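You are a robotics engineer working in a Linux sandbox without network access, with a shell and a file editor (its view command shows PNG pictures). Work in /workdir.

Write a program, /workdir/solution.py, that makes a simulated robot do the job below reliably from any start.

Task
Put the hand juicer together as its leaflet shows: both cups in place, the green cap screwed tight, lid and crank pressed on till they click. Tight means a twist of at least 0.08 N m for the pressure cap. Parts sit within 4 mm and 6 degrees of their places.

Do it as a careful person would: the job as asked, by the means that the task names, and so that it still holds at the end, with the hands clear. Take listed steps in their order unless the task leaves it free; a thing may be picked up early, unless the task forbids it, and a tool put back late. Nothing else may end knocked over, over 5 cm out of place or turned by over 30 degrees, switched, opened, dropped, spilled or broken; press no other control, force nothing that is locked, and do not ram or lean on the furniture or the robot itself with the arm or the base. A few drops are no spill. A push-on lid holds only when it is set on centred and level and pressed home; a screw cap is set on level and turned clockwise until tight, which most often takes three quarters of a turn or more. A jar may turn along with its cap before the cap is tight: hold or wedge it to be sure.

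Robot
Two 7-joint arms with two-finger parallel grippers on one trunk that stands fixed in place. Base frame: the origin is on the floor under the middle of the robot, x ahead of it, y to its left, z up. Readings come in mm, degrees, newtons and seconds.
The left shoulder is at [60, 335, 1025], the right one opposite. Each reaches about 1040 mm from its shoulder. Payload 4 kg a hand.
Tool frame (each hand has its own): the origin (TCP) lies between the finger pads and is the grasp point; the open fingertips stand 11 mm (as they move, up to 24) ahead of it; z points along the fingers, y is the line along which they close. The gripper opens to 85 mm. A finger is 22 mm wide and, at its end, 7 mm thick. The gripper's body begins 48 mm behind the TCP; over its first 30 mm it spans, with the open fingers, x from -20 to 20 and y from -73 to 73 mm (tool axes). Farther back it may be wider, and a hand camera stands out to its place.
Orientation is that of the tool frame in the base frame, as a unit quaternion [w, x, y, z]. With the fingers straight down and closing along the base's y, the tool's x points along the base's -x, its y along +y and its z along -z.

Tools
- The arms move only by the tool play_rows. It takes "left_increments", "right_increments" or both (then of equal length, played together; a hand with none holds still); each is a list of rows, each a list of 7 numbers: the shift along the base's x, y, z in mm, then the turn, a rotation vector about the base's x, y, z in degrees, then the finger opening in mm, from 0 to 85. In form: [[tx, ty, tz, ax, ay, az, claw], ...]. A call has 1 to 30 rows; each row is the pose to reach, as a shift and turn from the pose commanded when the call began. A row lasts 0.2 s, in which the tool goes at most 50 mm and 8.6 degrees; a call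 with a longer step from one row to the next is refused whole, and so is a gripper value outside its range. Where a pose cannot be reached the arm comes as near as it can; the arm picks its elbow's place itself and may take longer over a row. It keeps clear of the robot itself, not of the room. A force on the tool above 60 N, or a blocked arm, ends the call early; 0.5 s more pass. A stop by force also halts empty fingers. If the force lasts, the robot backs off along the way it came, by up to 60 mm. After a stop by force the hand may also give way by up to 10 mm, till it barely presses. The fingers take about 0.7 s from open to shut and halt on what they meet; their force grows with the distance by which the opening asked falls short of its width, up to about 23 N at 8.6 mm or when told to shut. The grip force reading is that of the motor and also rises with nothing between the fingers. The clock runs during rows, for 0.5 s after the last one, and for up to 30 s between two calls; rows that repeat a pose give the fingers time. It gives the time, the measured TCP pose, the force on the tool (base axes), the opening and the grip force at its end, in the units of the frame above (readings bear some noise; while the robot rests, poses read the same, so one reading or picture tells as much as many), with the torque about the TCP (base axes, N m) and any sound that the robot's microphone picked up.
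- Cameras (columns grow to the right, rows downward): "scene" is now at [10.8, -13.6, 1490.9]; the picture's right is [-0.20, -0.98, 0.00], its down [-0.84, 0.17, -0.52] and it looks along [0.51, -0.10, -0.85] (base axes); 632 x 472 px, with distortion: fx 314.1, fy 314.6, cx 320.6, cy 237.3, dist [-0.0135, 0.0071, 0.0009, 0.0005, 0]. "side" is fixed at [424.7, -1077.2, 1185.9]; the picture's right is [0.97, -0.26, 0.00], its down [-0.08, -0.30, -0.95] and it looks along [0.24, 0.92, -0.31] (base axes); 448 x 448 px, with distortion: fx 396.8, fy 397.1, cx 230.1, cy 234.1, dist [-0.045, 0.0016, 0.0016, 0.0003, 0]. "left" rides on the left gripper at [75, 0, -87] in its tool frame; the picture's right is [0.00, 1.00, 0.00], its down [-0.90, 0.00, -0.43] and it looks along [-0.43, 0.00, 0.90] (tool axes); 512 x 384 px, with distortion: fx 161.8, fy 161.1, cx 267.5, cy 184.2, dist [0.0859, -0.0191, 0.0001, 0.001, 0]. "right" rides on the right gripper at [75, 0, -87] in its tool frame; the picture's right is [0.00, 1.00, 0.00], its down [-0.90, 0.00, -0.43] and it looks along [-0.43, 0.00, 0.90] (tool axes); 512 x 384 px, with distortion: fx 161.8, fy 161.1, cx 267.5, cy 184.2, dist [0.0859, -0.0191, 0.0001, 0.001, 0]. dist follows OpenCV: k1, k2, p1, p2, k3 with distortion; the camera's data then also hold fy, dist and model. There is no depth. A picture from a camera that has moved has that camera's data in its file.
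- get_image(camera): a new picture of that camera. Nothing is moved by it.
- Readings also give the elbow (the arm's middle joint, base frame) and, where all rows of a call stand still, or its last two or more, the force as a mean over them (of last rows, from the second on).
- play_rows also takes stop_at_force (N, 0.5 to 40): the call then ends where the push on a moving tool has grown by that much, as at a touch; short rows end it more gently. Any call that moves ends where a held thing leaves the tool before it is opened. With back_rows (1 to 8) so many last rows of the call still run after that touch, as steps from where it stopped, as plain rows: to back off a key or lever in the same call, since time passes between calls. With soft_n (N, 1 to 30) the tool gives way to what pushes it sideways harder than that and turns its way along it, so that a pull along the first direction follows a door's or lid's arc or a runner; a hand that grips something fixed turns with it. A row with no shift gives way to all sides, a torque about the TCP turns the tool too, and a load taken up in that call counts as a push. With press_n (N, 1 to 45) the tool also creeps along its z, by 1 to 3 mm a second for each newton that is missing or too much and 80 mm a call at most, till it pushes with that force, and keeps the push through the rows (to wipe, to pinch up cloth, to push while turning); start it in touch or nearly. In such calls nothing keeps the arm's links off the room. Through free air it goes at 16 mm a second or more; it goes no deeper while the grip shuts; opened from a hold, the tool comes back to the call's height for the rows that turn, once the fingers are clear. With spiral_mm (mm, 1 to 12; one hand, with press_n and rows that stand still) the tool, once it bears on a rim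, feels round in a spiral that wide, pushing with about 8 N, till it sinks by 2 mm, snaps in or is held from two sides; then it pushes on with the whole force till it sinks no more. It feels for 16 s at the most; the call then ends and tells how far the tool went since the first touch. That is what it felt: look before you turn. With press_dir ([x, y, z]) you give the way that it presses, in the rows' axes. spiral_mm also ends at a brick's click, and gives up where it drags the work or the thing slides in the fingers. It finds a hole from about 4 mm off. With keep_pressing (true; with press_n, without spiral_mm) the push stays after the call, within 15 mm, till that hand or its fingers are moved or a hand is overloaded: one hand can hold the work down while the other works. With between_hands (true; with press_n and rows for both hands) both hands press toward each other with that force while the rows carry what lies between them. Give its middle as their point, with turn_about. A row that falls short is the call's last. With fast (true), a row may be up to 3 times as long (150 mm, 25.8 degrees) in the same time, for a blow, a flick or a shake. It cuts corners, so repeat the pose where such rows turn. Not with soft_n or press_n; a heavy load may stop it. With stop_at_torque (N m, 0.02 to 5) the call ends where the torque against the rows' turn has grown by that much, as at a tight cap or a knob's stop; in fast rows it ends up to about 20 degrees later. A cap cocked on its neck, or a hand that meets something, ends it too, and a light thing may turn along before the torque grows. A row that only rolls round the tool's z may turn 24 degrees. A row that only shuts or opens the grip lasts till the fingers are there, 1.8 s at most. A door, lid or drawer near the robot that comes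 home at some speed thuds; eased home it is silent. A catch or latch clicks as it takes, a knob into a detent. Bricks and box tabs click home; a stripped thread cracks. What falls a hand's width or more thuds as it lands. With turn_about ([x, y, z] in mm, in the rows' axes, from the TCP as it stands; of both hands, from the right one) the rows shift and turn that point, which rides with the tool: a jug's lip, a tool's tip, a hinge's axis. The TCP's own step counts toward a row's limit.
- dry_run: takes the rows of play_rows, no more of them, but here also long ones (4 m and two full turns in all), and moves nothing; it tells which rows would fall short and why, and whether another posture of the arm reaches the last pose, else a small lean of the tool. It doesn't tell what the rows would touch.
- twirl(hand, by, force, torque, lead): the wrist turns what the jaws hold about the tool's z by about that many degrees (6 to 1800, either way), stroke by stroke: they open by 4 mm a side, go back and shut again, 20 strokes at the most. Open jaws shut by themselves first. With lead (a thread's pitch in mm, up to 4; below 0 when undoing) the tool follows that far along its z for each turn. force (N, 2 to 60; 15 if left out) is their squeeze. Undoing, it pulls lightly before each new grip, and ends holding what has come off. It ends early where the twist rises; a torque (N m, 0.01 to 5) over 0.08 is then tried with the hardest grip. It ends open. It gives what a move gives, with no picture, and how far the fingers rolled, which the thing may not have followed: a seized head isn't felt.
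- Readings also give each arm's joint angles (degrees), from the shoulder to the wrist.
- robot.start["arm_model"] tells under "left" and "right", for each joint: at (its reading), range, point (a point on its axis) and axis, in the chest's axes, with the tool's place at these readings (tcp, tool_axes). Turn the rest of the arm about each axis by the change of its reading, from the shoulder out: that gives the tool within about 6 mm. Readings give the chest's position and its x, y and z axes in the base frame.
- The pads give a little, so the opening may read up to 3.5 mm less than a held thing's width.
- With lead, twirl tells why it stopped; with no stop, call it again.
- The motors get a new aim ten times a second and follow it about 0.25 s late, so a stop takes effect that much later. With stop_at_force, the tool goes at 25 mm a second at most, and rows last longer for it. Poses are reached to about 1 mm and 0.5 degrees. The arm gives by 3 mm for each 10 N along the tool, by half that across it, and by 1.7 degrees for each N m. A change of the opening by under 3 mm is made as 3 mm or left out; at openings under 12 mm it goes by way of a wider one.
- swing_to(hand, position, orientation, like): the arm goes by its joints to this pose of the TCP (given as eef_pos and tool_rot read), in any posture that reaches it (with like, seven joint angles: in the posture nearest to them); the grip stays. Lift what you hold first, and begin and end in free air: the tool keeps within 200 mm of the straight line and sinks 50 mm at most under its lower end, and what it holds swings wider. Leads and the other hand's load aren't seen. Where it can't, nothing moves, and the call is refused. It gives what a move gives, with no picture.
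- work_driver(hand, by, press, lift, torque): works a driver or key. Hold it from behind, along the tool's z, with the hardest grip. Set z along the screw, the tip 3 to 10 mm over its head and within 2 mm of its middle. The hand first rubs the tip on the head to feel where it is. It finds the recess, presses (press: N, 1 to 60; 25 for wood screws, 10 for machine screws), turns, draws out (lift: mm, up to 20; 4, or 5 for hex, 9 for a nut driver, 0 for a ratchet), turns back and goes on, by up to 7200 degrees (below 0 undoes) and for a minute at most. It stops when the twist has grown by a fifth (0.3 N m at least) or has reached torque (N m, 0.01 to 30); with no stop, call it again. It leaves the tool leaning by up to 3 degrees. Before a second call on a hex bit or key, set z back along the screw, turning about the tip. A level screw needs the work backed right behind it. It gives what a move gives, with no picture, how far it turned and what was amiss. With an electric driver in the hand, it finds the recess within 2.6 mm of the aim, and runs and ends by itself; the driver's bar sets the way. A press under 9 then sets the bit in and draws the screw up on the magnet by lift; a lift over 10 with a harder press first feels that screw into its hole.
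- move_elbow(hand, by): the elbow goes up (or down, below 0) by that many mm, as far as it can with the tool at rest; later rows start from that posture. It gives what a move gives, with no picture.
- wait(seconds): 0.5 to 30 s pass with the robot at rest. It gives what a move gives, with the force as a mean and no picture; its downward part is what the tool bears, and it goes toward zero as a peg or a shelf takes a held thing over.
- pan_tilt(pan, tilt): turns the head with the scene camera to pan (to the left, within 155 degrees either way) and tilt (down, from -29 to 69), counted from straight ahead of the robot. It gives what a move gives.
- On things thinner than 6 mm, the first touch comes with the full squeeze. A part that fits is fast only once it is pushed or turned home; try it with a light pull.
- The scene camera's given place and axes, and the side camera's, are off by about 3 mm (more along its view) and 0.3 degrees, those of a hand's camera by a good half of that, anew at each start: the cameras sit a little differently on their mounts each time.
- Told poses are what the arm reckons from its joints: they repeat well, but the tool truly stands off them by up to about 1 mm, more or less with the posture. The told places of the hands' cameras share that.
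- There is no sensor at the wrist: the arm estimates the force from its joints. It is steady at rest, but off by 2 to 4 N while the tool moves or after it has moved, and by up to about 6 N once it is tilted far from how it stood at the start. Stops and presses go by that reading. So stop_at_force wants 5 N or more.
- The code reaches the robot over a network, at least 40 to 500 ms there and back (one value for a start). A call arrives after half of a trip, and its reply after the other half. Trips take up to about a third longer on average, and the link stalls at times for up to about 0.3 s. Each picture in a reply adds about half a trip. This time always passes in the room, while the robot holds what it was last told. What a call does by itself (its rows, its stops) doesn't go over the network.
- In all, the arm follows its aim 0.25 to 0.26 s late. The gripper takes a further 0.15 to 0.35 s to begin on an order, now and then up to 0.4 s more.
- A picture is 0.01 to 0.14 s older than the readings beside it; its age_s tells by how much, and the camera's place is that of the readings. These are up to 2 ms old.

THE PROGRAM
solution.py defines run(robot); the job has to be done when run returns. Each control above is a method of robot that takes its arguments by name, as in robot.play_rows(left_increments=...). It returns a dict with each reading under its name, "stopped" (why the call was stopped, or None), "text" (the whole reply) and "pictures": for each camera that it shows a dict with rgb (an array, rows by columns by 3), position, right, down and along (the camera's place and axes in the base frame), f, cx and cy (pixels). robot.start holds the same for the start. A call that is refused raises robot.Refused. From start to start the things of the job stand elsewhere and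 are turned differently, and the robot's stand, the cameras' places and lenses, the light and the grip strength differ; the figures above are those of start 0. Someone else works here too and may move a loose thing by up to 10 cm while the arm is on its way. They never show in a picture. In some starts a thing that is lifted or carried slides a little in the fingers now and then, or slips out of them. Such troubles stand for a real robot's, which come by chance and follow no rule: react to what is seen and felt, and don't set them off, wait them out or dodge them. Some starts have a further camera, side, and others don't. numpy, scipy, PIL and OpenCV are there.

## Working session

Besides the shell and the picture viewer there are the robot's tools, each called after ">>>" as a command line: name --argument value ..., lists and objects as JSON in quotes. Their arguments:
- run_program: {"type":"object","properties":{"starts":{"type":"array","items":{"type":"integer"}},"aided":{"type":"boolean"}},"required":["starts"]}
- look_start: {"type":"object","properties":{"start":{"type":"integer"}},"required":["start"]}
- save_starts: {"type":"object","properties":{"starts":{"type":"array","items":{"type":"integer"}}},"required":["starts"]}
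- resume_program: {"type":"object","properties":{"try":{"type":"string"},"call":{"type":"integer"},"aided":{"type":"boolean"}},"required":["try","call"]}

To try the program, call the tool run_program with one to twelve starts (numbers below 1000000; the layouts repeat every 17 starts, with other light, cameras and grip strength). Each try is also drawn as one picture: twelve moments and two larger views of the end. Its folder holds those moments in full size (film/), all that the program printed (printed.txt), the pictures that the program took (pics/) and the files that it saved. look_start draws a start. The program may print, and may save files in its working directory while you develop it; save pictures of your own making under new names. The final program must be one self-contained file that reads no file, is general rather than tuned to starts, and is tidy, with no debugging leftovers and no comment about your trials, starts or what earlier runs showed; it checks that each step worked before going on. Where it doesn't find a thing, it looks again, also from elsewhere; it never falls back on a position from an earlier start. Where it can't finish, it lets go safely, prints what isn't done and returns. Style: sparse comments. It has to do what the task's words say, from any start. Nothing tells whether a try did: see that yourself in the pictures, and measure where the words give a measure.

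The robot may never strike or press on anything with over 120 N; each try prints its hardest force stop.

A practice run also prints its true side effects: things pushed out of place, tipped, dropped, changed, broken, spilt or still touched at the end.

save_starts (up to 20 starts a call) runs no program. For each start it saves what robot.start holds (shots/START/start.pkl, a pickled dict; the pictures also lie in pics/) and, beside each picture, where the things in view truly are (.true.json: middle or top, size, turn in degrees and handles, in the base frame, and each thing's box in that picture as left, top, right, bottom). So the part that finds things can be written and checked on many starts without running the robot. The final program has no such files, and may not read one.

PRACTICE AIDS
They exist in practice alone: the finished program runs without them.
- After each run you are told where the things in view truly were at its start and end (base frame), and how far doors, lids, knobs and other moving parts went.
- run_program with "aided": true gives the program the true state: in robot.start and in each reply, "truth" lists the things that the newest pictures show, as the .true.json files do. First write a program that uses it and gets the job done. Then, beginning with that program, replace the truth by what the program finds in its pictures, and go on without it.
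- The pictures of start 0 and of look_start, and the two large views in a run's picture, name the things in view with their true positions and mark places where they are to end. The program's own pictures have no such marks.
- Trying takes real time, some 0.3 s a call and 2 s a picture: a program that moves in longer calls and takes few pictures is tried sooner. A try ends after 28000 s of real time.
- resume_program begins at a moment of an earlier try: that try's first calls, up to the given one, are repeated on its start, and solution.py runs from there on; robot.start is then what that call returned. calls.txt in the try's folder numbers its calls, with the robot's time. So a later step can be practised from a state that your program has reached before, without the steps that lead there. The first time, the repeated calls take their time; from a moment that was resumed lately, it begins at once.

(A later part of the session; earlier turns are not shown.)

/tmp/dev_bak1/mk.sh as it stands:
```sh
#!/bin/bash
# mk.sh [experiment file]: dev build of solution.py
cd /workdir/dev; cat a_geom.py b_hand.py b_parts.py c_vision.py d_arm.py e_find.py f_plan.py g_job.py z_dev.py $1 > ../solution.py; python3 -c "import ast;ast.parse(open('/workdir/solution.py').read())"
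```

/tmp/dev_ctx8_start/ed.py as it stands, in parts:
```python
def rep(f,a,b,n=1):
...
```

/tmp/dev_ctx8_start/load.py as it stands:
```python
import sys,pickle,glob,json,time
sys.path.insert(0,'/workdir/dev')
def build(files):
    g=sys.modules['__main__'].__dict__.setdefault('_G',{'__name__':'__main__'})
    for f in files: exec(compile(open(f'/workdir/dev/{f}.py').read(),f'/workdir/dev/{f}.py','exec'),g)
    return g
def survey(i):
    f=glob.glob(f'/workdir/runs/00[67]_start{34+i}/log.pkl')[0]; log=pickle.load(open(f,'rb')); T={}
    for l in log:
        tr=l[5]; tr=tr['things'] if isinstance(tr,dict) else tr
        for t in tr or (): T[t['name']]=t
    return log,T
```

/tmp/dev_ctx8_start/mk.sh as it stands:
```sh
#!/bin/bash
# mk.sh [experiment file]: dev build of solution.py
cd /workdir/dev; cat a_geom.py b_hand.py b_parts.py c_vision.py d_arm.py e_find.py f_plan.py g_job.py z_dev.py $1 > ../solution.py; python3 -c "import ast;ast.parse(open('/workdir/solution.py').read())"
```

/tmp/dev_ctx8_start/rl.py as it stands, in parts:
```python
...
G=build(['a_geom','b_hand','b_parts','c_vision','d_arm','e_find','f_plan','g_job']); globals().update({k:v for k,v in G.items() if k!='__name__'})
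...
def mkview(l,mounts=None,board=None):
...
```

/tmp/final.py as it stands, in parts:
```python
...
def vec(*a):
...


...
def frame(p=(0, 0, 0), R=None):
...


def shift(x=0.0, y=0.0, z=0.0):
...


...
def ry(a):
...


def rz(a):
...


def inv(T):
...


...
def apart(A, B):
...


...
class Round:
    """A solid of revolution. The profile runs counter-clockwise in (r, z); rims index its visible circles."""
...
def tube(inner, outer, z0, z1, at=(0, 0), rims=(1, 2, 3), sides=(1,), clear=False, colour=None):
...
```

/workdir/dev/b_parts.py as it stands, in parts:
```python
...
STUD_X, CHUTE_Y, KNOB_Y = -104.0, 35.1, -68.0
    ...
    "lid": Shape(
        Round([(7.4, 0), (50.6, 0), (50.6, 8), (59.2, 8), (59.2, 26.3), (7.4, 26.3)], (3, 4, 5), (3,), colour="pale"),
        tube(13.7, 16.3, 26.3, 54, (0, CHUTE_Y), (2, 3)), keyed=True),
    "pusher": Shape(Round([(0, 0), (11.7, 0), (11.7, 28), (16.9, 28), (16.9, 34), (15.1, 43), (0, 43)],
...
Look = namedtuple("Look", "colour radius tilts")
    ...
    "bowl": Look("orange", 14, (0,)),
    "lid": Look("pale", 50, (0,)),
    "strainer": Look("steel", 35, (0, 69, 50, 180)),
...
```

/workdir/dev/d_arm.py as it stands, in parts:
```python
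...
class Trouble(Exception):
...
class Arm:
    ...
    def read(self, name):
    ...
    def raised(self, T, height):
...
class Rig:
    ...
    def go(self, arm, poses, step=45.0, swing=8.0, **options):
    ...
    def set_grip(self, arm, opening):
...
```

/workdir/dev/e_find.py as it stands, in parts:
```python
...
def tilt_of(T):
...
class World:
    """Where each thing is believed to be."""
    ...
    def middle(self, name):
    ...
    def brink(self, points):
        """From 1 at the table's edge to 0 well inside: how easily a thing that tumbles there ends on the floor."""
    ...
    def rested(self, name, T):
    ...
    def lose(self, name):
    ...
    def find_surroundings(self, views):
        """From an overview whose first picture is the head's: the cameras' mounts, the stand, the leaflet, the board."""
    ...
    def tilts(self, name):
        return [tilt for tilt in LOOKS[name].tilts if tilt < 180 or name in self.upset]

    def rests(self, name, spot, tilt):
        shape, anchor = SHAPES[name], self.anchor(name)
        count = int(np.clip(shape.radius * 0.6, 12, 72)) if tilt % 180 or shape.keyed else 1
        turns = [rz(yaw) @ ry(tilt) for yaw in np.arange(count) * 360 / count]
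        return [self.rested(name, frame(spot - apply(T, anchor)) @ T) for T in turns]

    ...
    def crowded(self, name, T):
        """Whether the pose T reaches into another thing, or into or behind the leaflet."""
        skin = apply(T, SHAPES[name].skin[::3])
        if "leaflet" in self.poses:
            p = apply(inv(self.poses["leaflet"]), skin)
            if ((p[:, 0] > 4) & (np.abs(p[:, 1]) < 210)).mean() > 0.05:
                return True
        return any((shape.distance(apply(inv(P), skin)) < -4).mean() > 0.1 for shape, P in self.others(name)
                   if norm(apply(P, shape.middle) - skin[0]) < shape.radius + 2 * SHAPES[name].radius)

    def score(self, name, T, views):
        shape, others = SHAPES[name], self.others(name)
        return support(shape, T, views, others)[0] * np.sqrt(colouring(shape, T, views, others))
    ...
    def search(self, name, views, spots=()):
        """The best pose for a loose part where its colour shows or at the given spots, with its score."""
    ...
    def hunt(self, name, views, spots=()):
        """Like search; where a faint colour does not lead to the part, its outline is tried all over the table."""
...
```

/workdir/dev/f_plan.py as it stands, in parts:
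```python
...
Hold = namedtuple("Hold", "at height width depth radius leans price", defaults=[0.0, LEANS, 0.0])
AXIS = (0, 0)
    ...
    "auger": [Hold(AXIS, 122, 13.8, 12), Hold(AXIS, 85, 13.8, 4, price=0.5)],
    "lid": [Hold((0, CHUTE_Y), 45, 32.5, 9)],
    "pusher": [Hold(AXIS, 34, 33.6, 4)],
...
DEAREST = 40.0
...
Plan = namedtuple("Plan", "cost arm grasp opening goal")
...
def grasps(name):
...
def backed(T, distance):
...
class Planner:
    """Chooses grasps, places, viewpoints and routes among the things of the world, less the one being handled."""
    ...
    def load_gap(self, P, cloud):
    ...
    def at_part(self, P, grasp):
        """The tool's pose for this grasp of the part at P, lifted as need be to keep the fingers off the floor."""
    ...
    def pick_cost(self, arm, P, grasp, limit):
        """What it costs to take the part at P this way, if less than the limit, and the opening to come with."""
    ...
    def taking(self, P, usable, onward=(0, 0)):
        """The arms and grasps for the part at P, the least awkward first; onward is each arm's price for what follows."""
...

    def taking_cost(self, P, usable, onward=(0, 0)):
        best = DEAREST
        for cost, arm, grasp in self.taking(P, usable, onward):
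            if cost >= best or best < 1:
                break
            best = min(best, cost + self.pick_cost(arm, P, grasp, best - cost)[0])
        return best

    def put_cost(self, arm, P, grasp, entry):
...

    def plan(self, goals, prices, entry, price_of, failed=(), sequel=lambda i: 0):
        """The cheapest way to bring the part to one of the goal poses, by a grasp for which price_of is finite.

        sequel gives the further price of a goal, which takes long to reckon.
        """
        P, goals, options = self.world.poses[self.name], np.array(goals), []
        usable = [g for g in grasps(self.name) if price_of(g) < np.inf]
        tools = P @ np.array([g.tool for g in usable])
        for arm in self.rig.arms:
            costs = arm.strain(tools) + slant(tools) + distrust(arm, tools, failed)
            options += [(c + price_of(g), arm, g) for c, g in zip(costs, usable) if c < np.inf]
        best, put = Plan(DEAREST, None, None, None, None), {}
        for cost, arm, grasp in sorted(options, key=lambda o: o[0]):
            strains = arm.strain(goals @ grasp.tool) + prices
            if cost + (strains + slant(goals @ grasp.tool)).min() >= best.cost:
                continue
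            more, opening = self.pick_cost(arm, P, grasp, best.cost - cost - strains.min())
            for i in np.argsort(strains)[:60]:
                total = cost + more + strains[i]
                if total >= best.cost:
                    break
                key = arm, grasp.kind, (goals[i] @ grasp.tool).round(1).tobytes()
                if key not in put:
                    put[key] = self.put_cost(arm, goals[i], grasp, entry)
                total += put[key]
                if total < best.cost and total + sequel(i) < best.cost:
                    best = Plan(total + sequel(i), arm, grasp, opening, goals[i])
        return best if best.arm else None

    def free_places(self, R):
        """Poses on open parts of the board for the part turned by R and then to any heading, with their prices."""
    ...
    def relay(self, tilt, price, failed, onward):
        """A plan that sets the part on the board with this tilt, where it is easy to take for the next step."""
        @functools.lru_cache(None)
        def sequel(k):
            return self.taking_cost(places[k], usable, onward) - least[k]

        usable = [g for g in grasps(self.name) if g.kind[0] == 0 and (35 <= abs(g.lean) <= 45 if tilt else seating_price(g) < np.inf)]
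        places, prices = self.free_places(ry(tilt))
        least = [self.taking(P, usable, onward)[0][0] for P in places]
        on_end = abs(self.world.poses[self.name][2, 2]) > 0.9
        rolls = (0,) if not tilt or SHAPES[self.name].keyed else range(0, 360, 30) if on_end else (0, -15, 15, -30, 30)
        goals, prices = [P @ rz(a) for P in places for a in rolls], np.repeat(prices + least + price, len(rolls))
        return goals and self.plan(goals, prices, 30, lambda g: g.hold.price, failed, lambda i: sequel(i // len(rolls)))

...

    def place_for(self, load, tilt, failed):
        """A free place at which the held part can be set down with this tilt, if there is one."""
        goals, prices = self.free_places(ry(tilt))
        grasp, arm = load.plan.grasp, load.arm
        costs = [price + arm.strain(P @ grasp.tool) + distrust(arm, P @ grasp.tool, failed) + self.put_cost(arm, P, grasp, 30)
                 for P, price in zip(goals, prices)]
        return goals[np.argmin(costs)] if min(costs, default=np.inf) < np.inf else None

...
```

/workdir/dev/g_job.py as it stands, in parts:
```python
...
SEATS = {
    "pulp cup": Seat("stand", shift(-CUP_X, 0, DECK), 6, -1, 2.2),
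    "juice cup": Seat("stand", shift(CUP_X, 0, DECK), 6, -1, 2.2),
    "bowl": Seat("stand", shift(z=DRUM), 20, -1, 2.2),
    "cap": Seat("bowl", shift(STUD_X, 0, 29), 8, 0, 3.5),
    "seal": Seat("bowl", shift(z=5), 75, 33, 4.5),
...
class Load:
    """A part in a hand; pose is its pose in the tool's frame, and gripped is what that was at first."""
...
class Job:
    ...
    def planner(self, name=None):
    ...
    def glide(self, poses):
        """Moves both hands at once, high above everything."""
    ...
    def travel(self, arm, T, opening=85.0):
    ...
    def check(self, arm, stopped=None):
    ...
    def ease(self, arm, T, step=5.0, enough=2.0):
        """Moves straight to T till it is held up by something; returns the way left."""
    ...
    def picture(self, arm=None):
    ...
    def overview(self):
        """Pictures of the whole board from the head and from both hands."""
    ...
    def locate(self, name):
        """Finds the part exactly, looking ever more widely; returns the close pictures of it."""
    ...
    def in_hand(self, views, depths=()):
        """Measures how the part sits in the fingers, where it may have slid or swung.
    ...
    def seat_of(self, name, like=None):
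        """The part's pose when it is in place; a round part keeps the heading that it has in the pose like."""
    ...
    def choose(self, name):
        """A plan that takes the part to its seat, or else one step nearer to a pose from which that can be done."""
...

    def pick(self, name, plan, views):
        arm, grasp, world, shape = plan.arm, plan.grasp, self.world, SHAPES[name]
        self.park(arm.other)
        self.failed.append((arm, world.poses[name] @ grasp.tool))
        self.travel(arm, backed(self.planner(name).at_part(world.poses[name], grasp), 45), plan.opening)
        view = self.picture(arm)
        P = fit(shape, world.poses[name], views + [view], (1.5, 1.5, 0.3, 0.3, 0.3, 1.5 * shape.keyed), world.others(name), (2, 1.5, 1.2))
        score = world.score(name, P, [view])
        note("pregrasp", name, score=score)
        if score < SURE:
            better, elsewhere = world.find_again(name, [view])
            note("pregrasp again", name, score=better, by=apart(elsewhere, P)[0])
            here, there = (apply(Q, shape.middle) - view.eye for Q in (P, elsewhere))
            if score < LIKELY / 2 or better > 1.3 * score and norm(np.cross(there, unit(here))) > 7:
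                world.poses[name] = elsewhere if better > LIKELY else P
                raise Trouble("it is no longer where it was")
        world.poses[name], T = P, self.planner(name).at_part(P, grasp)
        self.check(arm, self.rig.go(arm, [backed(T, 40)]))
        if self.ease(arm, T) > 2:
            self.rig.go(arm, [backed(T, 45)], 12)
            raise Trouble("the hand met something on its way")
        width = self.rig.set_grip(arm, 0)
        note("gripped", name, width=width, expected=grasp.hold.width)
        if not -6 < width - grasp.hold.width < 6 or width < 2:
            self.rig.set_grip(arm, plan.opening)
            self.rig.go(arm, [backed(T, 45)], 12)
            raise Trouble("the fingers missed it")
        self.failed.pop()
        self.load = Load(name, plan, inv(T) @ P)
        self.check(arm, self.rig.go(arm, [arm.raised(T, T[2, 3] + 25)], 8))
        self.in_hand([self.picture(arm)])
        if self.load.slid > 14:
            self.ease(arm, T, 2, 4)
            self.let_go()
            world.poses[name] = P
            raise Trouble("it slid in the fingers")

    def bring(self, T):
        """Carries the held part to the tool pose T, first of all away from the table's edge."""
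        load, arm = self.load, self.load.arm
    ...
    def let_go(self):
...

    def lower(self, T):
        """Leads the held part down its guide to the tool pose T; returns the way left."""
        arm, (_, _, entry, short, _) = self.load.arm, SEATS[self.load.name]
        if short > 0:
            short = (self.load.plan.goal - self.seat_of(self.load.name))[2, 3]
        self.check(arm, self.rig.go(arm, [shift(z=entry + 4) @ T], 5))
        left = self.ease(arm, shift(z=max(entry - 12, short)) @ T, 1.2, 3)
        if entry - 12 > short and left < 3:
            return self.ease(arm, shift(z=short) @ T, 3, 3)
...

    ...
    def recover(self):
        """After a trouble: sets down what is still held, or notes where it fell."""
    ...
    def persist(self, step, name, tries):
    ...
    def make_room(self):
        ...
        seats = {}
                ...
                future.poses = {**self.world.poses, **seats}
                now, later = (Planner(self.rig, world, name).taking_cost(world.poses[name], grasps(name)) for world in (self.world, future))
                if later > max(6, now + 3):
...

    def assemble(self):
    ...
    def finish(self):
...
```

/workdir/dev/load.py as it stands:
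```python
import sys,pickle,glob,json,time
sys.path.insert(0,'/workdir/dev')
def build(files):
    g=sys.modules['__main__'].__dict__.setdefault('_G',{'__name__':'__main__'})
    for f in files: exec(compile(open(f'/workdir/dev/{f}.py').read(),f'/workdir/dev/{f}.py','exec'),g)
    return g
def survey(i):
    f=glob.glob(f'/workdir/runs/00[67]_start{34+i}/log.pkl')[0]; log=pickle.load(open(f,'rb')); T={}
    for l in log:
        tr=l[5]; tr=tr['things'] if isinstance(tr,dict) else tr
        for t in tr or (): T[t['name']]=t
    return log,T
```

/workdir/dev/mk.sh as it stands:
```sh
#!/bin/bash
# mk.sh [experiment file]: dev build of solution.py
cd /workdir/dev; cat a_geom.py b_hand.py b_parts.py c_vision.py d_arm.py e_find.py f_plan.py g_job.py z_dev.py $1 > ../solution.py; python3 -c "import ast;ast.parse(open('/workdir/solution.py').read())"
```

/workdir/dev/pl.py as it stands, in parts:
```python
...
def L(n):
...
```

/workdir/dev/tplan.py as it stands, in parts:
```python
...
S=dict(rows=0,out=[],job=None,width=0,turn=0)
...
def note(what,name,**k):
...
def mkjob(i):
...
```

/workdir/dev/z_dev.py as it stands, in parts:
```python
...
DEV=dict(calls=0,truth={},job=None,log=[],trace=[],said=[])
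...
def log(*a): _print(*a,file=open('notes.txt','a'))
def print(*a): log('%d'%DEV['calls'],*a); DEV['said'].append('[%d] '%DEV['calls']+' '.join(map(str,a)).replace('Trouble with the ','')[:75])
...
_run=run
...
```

View /workdir/pics/s.png

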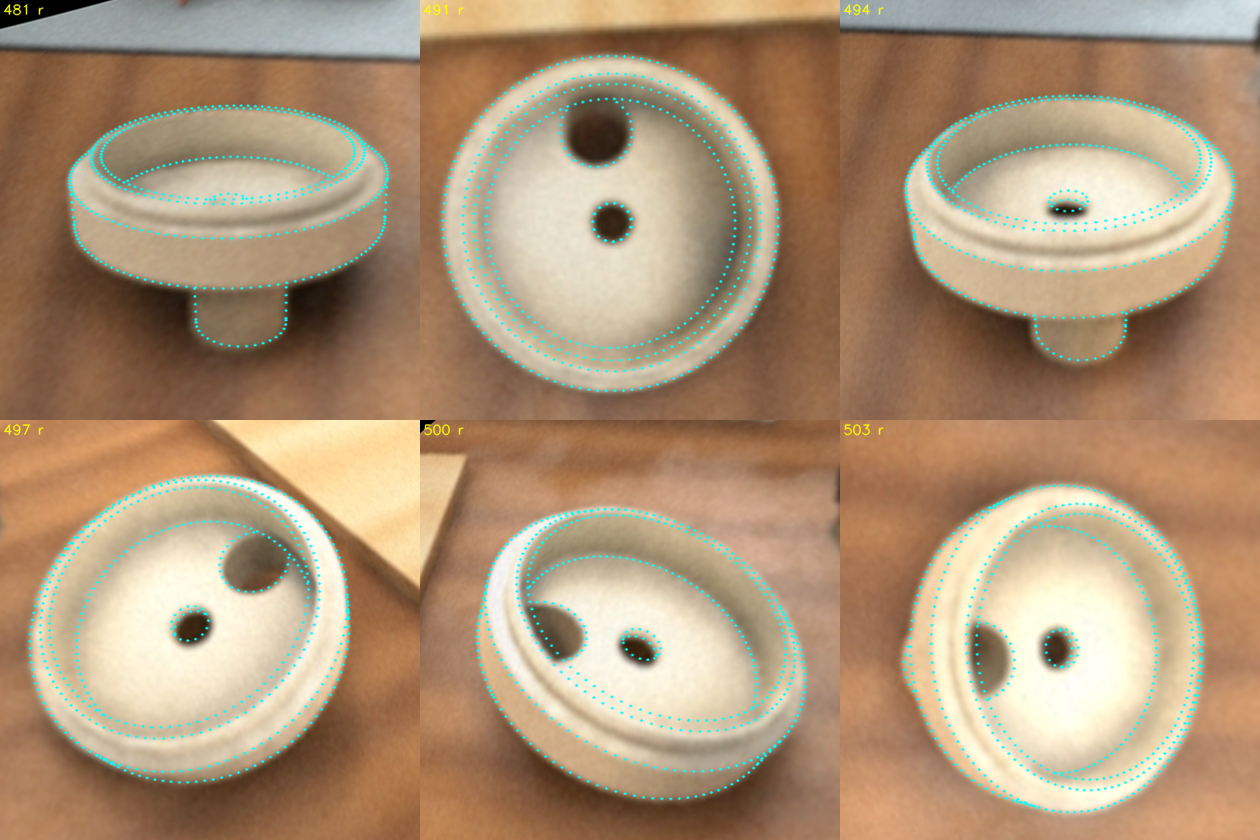

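```bash
cd /workdir/dev; for f in b_parts e_find f_plan g_job; do cp $f.py ${f}_v3.bak; done; cat > t.py <<'EOF'
from ed import *
rep('b_parts.py','''        Round([(7.4, 0), (50.6, 0), (50.6, 8), (59.2, 8), (59.2, 26.3), (7.4, 26.3)], (3, 4, 5), (3,), colour="pale"),
        tube(13.7, 16.3, 26.3, 54, (0, CHUTE_Y), (2, 3)), keyed=True),''','''        Round([(7.4, 24), (49.8, 24), (49.8, 0), (53.7, 0), (53.7, 8), (59.2, 8), (59.2, 26.3), (7.4, 26.3)],
              (2, 5, 6, 7), (5,), colour="pale"),
        tube(13.7, 16.3, 23.9, 54, (0, CHUTE_Y), (0, 2, 3)), keyed=True),''')
rep('b_parts.py','Look("pale", 50, (0,))','Look("pale", 50, (0, 161))')
open('b_parts.py','a').write('''

def lying(name, tilt):
    """How the part is turned when it rests at this tilt; a lid on its back leans on its chute."""
    return ry(tilt) @ rz(90 * (name == "lid" and tilt > 0))
''')
rep('e_find.py','if tilt < 180 or name in self.upset','if tilt < 150 or name in self.upset')
rep('e_find.py','turns = [rz(yaw) @ ry(tilt) for yaw in np.arange(count) * 360 / count]','turns = [rz(yaw) @ lying(name, tilt) for yaw in np.arange(count) * 360 / count]')
rep('f_plan.py','"lid": [Hold((0, CHUTE_Y), 45, 32.5, 9)],','"lid": [Hold((0, CHUTE_Y), 45, 32.5, 9), Hold(AXIS, 11, 10, 6, 54.5, (145, 160, 180))],')
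rep('f_plan.py','''    def taking_cost(self, P, usable, onward=(0, 0)):
        best = DEAREST
        for cost, arm, grasp in self.taking(P, usable, onward):
            if cost >= best or best < 1:
                break
            best = min(best, cost + self.pick_cost(arm, P, grasp, best - cost)[0])
        return best
''','''    def best_taking(self, P, usable, onward=(0, 0)):
        best = Plan(DEAREST, None, None, None, P)
        for cost, arm, grasp in self.taking(P, usable, onward):
            if cost >= best.cost or best.cost < 1:
                break
            more, opening = self.pick_cost(arm, P, grasp, best.cost - cost)
            best = min(best, Plan(cost + more, arm, grasp, opening, P), key=lambda plan: plan.cost)
        return best
''')
rep('f_plan.py','sequel=lambda i: 0):','sequel=lambda *_: 0):')
rep('f_plan.py','sequel gives the further price of a goal, which takes long to reckon.','sequel gives the further price of a goal and an arm, which takes long to reckon.')
rep('f_plan.py','''total + sequel(i) < best.cost:
                    best = Plan(total + sequel(i), arm''','''total + sequel(i, arm) < best.cost:
                    best = Plan(total + sequel(i, arm), arm''')
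rep('f_plan.py','return self.taking_cost(places[k], usable, onward) - least[k]','return self.best_taking(places[k], usable, onward).cost - least[k]')
rep('f_plan.py','lambda i: sequel(i // len(rolls))','lambda i, _: sequel(i // len(rolls))')
rep('f_plan.py','''    def place_for(self, load, tilt, failed):
        """A free place at which the held part can be set down with this tilt, if there is one."""
        goals, prices = self.free_places(ry(tilt))
''','''    def taking_over(self, P, giver):
        """How the other hand best takes the part that the giver holds on its side at P."""
        usable = [g for g in grasps(self.name) if g.kind[0] == 0 and 24 <= abs(g.lean) <= 45]
        return self.best_taking(P, usable, [np.inf if arm is giver else 0 for arm in self.rig.arms])

    def offer(self, failed):
        """A plan that holds the part up on its side, over a free place and within the other hand's reach."""
        @functools.lru_cache(None)
        def sequel(i, arm):
            return self.taking_over(goals[i], arm).cost

        places, prices = self.free_places(ry(90))
        across = [i for i, P in enumerate(places) if abs(P[1, 2]) > 0.7]
        goals = [shift(z=50) @ places[i] @ rz(a) for i in across for a in range(0, 360, 30)]
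        return goals and self.plan(goals, np.repeat(prices[across], 12), 30, lambda g: 0, failed, sequel)

    def place_for(self, load, tilt, failed):
        """A free place at which the held part can be set down with this tilt, if there is one."""
        goals, prices = self.free_places(lying(self.name, tilt))
''')
rep('g_job.py','.taking_cost(world.poses[name], grasps(name)) for world in (self.world, future))','.best_taking(world.poses[name], grasps(name)).cost\n                              for world in (self.world, future))')
old=open('g_job.py').read()
a=old.index("        world.poses[name], T = P, self.planner(name).at_part(P, grasp)"); b=old.index("        self.check(arm, self.rig.go(arm, [arm.raised(T, T[2, 3] + 25)], 8))")
rep('g_job.py',old[a:b],'''        world.poses[name] = P
        self.load = self.close_on(name, plan)
        self.failed.pop()
        T = P @ inv(self.load.pose)
''')
rep('g_job.py','''    def pick(self, name, plan, views):
''','''    def close_on(self, name, plan):
        """Moves a hand that stands before the part onto it and grips it."""
        arm, grasp, P = plan.arm, plan.grasp, self.world.poses[name]
        T = self.planner(name).at_part(P, grasp)
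        self.check(arm, self.rig.go(arm, [backed(T, 40)]))
        if self.ease(arm, T) > 2:
            self.rig.go(arm, [backed(T, 45)], 12)
            raise Trouble("the hand met something on its way")
        width = self.rig.set_grip(arm, 0)
        note("gripped", name, width=width, expected=grasp.hold.width)
        if not -6 < width - grasp.hold.width < 6 or width < 2:
            self.rig.set_grip(arm, plan.opening)
            self.rig.go(arm, [backed(T, 45)], 12)
            raise Trouble("the fingers missed it")
        return Load(name, plan, inv(T) @ P)

    def pick(self, name, plan, views):
''')
rep('g_job.py','''    def lower(self, T):
''','''    def turn_over(self, name, views):
        """Passes a part that lies on its back from one hand to the other, which sets it down upright."""
        give = self.planner(name).offer(self.failed)
        if not give:
            raise Trouble("there is no way to turn it over")
        note("plan", name, arm=give.arm.side, kind=give.grasp.kind, cost=give.cost, final=False, opening=give.opening, goal=give.goal[:3, 3])
        self.pick(name, give, views)
        self.bring(give.goal @ inv(self.load.pose))
        self.in_hand([self.picture(give.arm)])
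        take = self.planner(name).taking_over(self.world.poses[name], give.arm)
        if not take.arm:
            raise Trouble("the other hand cannot take it")
        note("plan", name, arm=take.arm.side, kind=take.grasp.kind, cost=take.cost, final=False, opening=take.opening, goal=take.goal[:3, 3])
        self.travel(take.arm, backed(take.goal @ take.grasp.tool, 45), take.opening)
        self.in_hand([self.picture(arm) for arm in (give.arm, take.arm)])
        load = self.close_on(name, take)
        try:
            self.let_go()
        finally:
            self.load = load
        self.recover()

    def lower(self, T):
''')
rep('g_job.py','''            return True
        plan, final = self.choose(name)
''','''            return True
        if name == "lid" and tilt_of(self.world.poses[name]) > 110:
            self.turn_over(name, views)
            return False
        plan, final = self.choose(name)
''')
EOF
python3 t.py; grep -n "taking_cost" *.py | grep -v "^t\.py"
cat > tflip.py <<'EOF'
from tplan import *
def one(i):
    rng=np.random.default_rng(i); S.update(rows=0,out=[]); job=mkjob(i%17); W=job.world
    for n in SEATS:
        if n=='lid': break
        W.poses[n]=job.seat_of(n); job.done.append(n)
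    m0=W.middle('lid'); st=W.poses['stand'][:3,3]
    while True:
        m=m0+(st-m0)*rng.uniform(-.2,.6)+np.r_[rng.normal(0,70,2),0]
        T=W.rested('lid',frame(m)@rz(rng.uniform(0,360))@lying('lid',161)@shift(z=-27))
        if Planner(job.rig,W,'lid').load_gap(T,Planner(job.rig,W,'lid').cloud)>1 and W.brink(m)<.5: break
    W.poses['lid']=T; W.upset.add('lid'); t=time.time()
    ok=job.persist(job.install,'lid',5)
    return '%d %s %s: %s | %.0fs cpu'%(i,m[:2].round(),ok,', '.join(S['out']),time.time()-t)
if __name__=='__main__':
    from multiprocessing import Pool
    for r in Pool(2).imap(one,[int(a) for a in sys.argv[1:]] or range(17)): print(r[:600],flush=True)
EOF
time timeout 500 python3 tflip.py 0 1 2 3 4 5
```

```text
0 [ 640. -316.] True: lid:r(1, 145)>[ 683. -413.] 7.1, lid:l(0, -45)>[ 683. -413.] 2.1, lid:l(0, 0)>[558. 197.] 3.6, lid:r(0, 16) 2.6, press0 | 11s cpu
1 [ 654. -294.] True: lid:r(1, 145)>[678. 204.] 7.8, lid:l(0, 45)>[678. 204.] 0.0, lid:l(0, 24) 4.6, press8 | 8s cpu
2 [ 665. -464.] True: lid:r(1, 145)>[ 591. -352.] 7.4, lid:l(0, -45)>[ 591. -352.] 1.3, lid:l(0, -20) 3.9, press0 | 9s cpu
3 [ 688. -253.] True: lid:r(1, -145)>[ 533. -331.] 5.4, lid:l(0, 45)>[ 533. -331.] 1.2, lid:l(0, 0) 0.2, press0 | 6s cpu
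4 [ 528. -213.] True: lid:r(1, 145)>[ 542. -223.] 4.9, lid:l(0, -45)>[ 542. -223.] 0.7, lid:l(0, 0) 0.0, press0 | 4s cpu
5 [ 632. -478.] True: lid:r(1, 145)>[ 667. -406.] 7.0, lid:l(0, -45)>[ 667. -406.] 1.7, lid:l(0, -24) 4.0, press8 | 7s cpu
real	0m24.060s
user	0m44.327s
sys	0m0.175s
```

```bash
cd /workdir/dev; cat > t.py <<'EOF'
import pl
from rl import *
G['note']=lambda *a,**k:None
pl.D='/workdir/runs/055_start356/pics/'
P,M,T=pickle.load(open('world16.pkl','rb')); print(P['stand'][:3,3])
W=World(); W.poses={k:P[k] for k in('stand','board','leaflet','pusher','crank')}; W.table=T; W.upset={'lid'}; W.lost['lid']=vec(640,-350,770)
Tt,M=pickle.load(open('/tmp/lidT.pkl','rb'))
for sel in ([478,481,484,487],[491,494],[497,500],[503,506],[517,520]):
    V=[mkview(pl.L(n),M,P['board']) for n in sel]; t=time.time()
    s,T=W.hunt('lid',V,[vec(640,-350,770)]); print(sel,round(s,2),np.round(apart(T,Tt),1),round(tilt_of(T)),'%.0fs'%(time.time()-t))
    W.upset=set(); s,T=W.search('lid',V,[vec(640,-350,770)]); print('   upright only',round(s,2)); W.upset={'lid'}
EOF
python3 t.py; time timeout 400 python3 tflip.py 6 7 8 9 10 11 12 13 14 15 16 17 18 19 20 21 | cut -c1-250
```

```text
[610.74936761 113.98861753 752.0984883 ]
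[478, 481, 484, 487] 0.55 [0.9 0.9] 161 1s
   upright only 0.24
[491, 494] 0.59 [0.8 2.9] 161 1s
   upright only 0.23
[497, 500] 0.47 [1.  2.3] 160 1s
   upright only 0.18
[503, 506] 0.62 [1.  1.8] 160 1s
   upright only 0.32
[517, 520] 0.54 [0.6 0.9] 161 1s
   upright only 0.23
6 [ 618. -396.] True: lid:r(1, -145)>[ 586. -220.] 4.7, lid:l(0, 45)>[ 586. -220.] 0.7, lid:l(0, 0) 1.3, press0 | 6s cpu
7 [ 578. -319.] True: lid:r(1, 145)>[577. 152.] 6.6, lid:l(0, 45)>[577. 152.] 0.0, lid:l(0, 16) 3.9, press0 | 9s cpu
8 [ 544. -425.] True: lid:r(1, 145)>[ 611. -307.] 5.6, in[ 0 90] 0.07, lid:l(0, 45)>[ 611. -307.] 1.1, lid:l(0, 0) 1.6, press0 | 6s cpu
9 [ 642. -351.] True: lid:r(1, -145)>[ 630. -369.] 6.6, lid:l(0, -45)>[ 630. -369.] 1.5, lid:l(0, 12) 2.7, press0 | 8s cpu
10 [ 595. -292.] True: lid:r(1, 145)>[ 607. -376.] 6.9, lid:l(0, -45)>[ 607. -376.] 1.5, lid:l(0, -8) 2.0, press0 | 8s cpu
11 [ 674. -309.] True: lid:r(1, 145)>[ 574. -328.] 5.0, lid:l(0, 45)>[ 574. -328.] 1.1, lid:l(0, 0) 0.4, press0 | 5s cpu
12 [ 765. -334.] True: lid:r(1, 145)>[ 683. -285.] 7.8, lid:l(0, -45)>[ 683. -285.] 1.0, lid:l(0, -24) 4.1, press16 | 8s cpu
13 [ 398. -164.] True: lid:r(1, 145)>[459. -52.] 4.6, in[30 30] 0.28, lid:l(0, 45)>[459. -52.] 0.1, lid:r(0, 8) 1.4, in[30  0] 0.16, press8 | 4s cpu
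14 [ 717. -259.] True: lid:r(1, -145)>[ 675. -296.] 6.2, lid:l(0, -45)>[ 675. -296.] 1.0, lid:l(0, -16) 2.4, press0 | 6s cpu
15 [ 575. -317.] True: lid:r(1, 145)>[ 577. -325.] 5.1, lid:l(0, 45)>[ 577. -325.] 1.1, lid:l(0, 0) 1.0, press0 | 5s cpu
16 [ 658. -135.] True: lid:r(1, -145)>[ 655. -203.] 4.8, lid:l(0, -45)>[ 655. -203.] 0.6, lid:l(0, 0) 1.4, press0 | 5s cpu
17 [ 673. -335.] True: lid:r(1, 145)>[618. 168.] 6.7, lid:l(0, 45)>[618. 168.] 0.0, lid:l(0, 0)>[558. 197.] 3.6, lid:r(0, 16) 2.6, press0 | 11s cpu
18 [ 510. -300.] True: lid:r(1, 145)>[618. 208.] 7.7, in[  90 -120] 0.11, lid:l(0, 45)>[618. 208.] 0.0, lid:l(0, 0)>[658. 232.] 4.2, lid:l(0, 24) 3.9, press8 | 10s cpu
19 [ 760. -360.] True: lid:r(1, 145)>[ 611. -353.] 7.1, lid:l(0, -45)>[ 611. -353.] 1.6, lid:l(0, -20) 3.9, press0 | 7s cpu
20 [ 516. -324.] True: lid:r(1, -145)>[ 533. -331.] 4.6, lid:l(0, 45)>[ 533. -331.] 1.2, lid:l(0, 0) 0.2, press0 | 5s cpu
21 [ 630. -243.] True: lid:r(1, 145)>[ 542. -223.] 5.1, lid:l(0, 45)>[ 542. -223.] 0.7, lid:l(0, 8) 1.6, press0 | 5s cpu
real	0m55.914s
user	1m46.919s
sys	0m0.207s
```

```bash
cd /workdir/dev; cat > x16.py <<'EOF'

def experiment(robot):
    if robot.start['time']>100:
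        if 'arm_model' not in robot.start: robot.start['arm_model']=pickle.load(open('/workdir/shots/0/start.pkl','rb'))['arm_model']
        job=Job(robot); W=job.world
        for a in job.rig.arms: a.grip=round(a.read('opening'))
        job.glide({a:a.raised(a.pose,1100) for a in job.rig.arms})
        for a in job.rig.arms: a.grip=85.
        job.done=list(SEATS)[:7]
        P,M,T=pickle.load(open('/workdir/dev/world16.pkl','rb')); W.poses['stand']=P['stand']
        views=job.overview(); W.find_surroundings(views)
        for n in job.done: W.poses[n]=job.seat_of(n)
        for n in ('pusher','crank'): W.poses[n]=W.hunt(n,views)[1]
        W.poses['lid']=shift(615,-330,900); W.lose('lid')
        job.assemble(); job.finish(); return
    put=Job.put_in_place; todo=[1]
    def flipping(self,name):
        if name=='lid' and todo:
            todo.pop(); over=Planner.taking_over
            Planner.taking_over=lambda s,P,giver: s.best_taking(P,[g for g in grasps('lid') if g.kind[0]==1],[np.inf if a is giver else 0 for a in s.rig.arms])
            try: self.turn_over(name,self.locate(name))
            finally: Planner.taking_over=over
            log('%d DROPPED'%DEV['calls'],'flip',tilt_of(self.world.poses[name])); self.world.lose(name)
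        return put(self,name)
    Job.put_in_place=flipping
    _run(robot)
EOF
./mk.sh x16.py; sed -n 418,433p ../runs/055_start356/calls.txt | tr '\n' ';'
```

```text
418 805.6 s dry_run;419 806.8 s play_rows;420 809.4 s play_rows;421 809.8 s get_image;422 812.1 s play_rows;423 814.9 s play_rows;424 816.7 s play_rows;425 818.5 s play_rows;426 818.8 s get_image;427 820.0 s dry_run;428 822.1 s play_rows;429 822.5 s dry_run;430 823.7 s play_rows;431 825.5 s play_rows;432 825.9 s get_image;433 826.4 s dry_run;
```

>>> resume_program --try "055_start356" --call 432 --aided true

```text
start 356: the program ran to its end; ended at 1308 s after 238 calls; force stops 0; side effects: none; picture: runs/056_start356/film.png
truly, at the start (base frame, mm): juicer stand middle [611.0, 114.0, 804.0], turned -89.0 degrees; juice cup middle [462.0, -47.0, 784.0], turned 61.0 degrees; juicer bowl middle [549.0, 505.0, 792.0], turned -139.0 degrees; seal ring middle [463.0, 180.0, 756.0], turned 65.0 degrees; auger middle [552.0, -104.0, 823.0], turned 15.0 degrees; strainer middle [738.0, -139.0, 788.0], turned -132.0 degrees; pulp cup middle [440.0, 312.0, 784.0], turned -16.0 degrees; pusher middle [470.0, -251.0, 773.0], turned 36.0 degrees; juicer lid middle [615.0, -318.0, 776.0], turned -175.0 degrees; crank middle [549.0, 309.0, 765.0], turned -142.0 degrees; pressure cap middle [733.0, 314.0, 761.0], turned 154.0 degrees; juicer board middle [591.0, 113.0, 748.0], turned -89.0 degrees
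truly, at the end (base frame, mm): juicer stand middle [611.0, 114.0, 804.0], turned -89.0 degrees; juice cup middle [612.0, -5.0, 790.0], turned 153.0 degrees; juicer bowl middle [621.0, 114.0, 872.0], turned -89.0 degrees; seal ring middle [612.0, 114.0, 841.0], turned 79.0 degrees; auger middle [611.0, 115.0, 921.0], turned 31.0 degrees; strainer middle [611.0, 114.0, 882.0], turned -56.0 degrees; pulp cup middle [610.0, 232.0, 790.0], turned 45.0 degrees; pusher middle [647.0, 115.0, 949.0], turned 143.0 degrees; juicer lid middle [611.0, 115.0, 928.0], turned -90.0 degrees; crank middle [578.0, 114.0, 995.0], turned -89.0 degrees; pressure cap middle [610.0, 218.0, 865.0], turned 156.0 degrees; kitchen cloth middle [637.0, -661.0, 763.0], its own corners [[606.0, -757.0, 746.0], [679.0, -729.0, 741.0], [649.0, -581.0, 741.0], [530.0, -632.0, 741.0]], 24% lying open
done 10;
```

```bash
cd /workdir; cut -c1-210 runs/056_start356/notes.txt | head -40
```

```text
35 898s lodged lid: scores=[] 
35 898s wide lid: score=0.46 at=[620.5 -404.0 785.8] 
41 936s located lid: score=0.54 by=0.67 err[1.5 -0.9 1.9] tilt 161:160
41 936s plan lid: arm=right kind=[1 -145 0] cost=5.46 final=False opening=32 goal=[636.1 -243.4 860.7] err[1.5 -0.9 1.9] tilt 161:160
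46 946s pregrasp lid: score=0.22 err[1.5 -0.9 1.9] tilt 161:160
46 946s pregrasp again lid: score=0.56 by=2.03 err[1.5 -0.9 1.9] tilt 161:160
49 953s gripped lid: width=10.50 expected=10 err[3.6 1.0 -0.4] tilt 161:158
51 955s in hand lid: support=[0.80 456.0] moved=[-0.57 1.1 -0.73 2.8 0.12 -1.1] err[3.5 1.1 -0.6] tilt 160:158
   [52] move_elbow right
55 965s in hand lid: support=[0.52 450.0] moved=[0.34 -0.77 0.21 0.62 0.87 -0.76] err[-0.0 -0.3 0.4] tilt 90:90
55 965s plan lid: arm=left kind=[0 -45 0] cost=0.79 final=False opening=54.50 goal=[636.9 -243.3 861.3] err[0.8 -0.3 0.7] tilt 91:90
61 974s in hand lid: support=[0.59 956.7] moved=[-0.25 0.00 0.92 0.38 0.33 0.31] err[0.8 -0.3 0.7] tilt 91:91
64 981s gripped lid: width=33.30 expected=32.50 err[-0.1 0.2 0.3] tilt 91:91
   [69] swing_to right
   [70] swing_to right
   [71] move_elbow left
   [72] of 23: left hand would fall short: row 18, 19, 20, 21, 22, 23 (row 18: joint 6, 7 at its end (1 is at the shoulder); short by 10.0 mm and 65.0 degrees; another posture of the arm reaches the last pose)
72 999s out of reach left: joints=[20.7 67.7 -15.2 46.2 -36.0 51.5 86.3] to=[576.9 436.3 832.6] z=[-0.00 -0.71 -0.71] 
   [75] swing_to left
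   [76] swing_to left
79 1016s in hand lid: support=[0.59 608.3] moved=[-0.73 -0.26 1.8 1.1 -3.2 2.2] err[-1.0 3.4 1.0] tilt 0:3 yaw 2.7
81 1021s set down lid: left=0.57 err[-0.4 -0.1 0.1] tilt 0:0 yaw 0.9
90 1033s located lid: score=0.65 by=0.83 err[0.2 -0.5 -0.2] tilt 0:0 yaw 1.1
90 1033s plan lid: arm=left kind=[0 0 0] cost=1.32 final=True opening=54.50 goal=[611.3 114.1 901.3] err[0.2 -0.5 -0.2] tilt 0:0 yaw 1.1
94 1040s pregrasp lid: score=0.63 err[0.2 -0.5 -0.2] tilt 0:0 yaw 1.1
97 1046s gripped lid: width=32.60 expected=32.50 err[0.2 0.4 -0.3] tilt 0:0 yaw 0.2
99 1048s in hand lid: support=[0.57 498.2] moved=[0.33 -1.2 0.23 0.53 -0.13 -0.44] err[0.0 0.2 -1.1] tilt 0:0 yaw 0.9
   [100] move_elbow left
107 1063s track stand: share=0.56 length=1206.53 err[0.3 0.1 -0.7] tilt 0:0 yaw -0.2
107 1063s in hand lid: support=[0.58 932.6] moved=[0.42 1.1 0.04 0.12 3.7 -1.4] err[-1.2 0.9 2.4] tilt 0:4 yaw -0.0
107 1063s base auger: eyes=2 err[1.5 -0.4 0.3] tilt 0:0
110 1076s lowered lid: left=0.99 force=[0.00 -0.30 0.40] err[1.2 -0.2 -1.0] tilt 0:1 yaw 0.8
115 1084s track stand: share=0.57 length=1333.74 err[0.3 0.1 -0.7] tilt 0:0 yaw -0.2
115 1084s seated lid: share=0.45 off=[0.31 0.14 -0.06] tilt=0.19 yaw=0.04 err[0.9 0.1 0.3] tilt 0:0 yaw 0.9
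115 1084s true? lid: yaw=0.04 aside=0.00 err[0.9 0.1 0.3] tilt 0:0 yaw 0.9
   [121] heard: snap
122 1099s pressed lid: left=2.74 force=[-4.4 1.2 21.6] at=[0.65 -0.59 -1.3] lean=0.00 err[-0.1 0.1 0.3] tilt 0:0 yaw 0.9
   [123] stopped: stopped in row 4 (left hand): the held thing left the tool; the commanded pose is now the measured one
   [127] swing_to left
   [128] swing_to left
```

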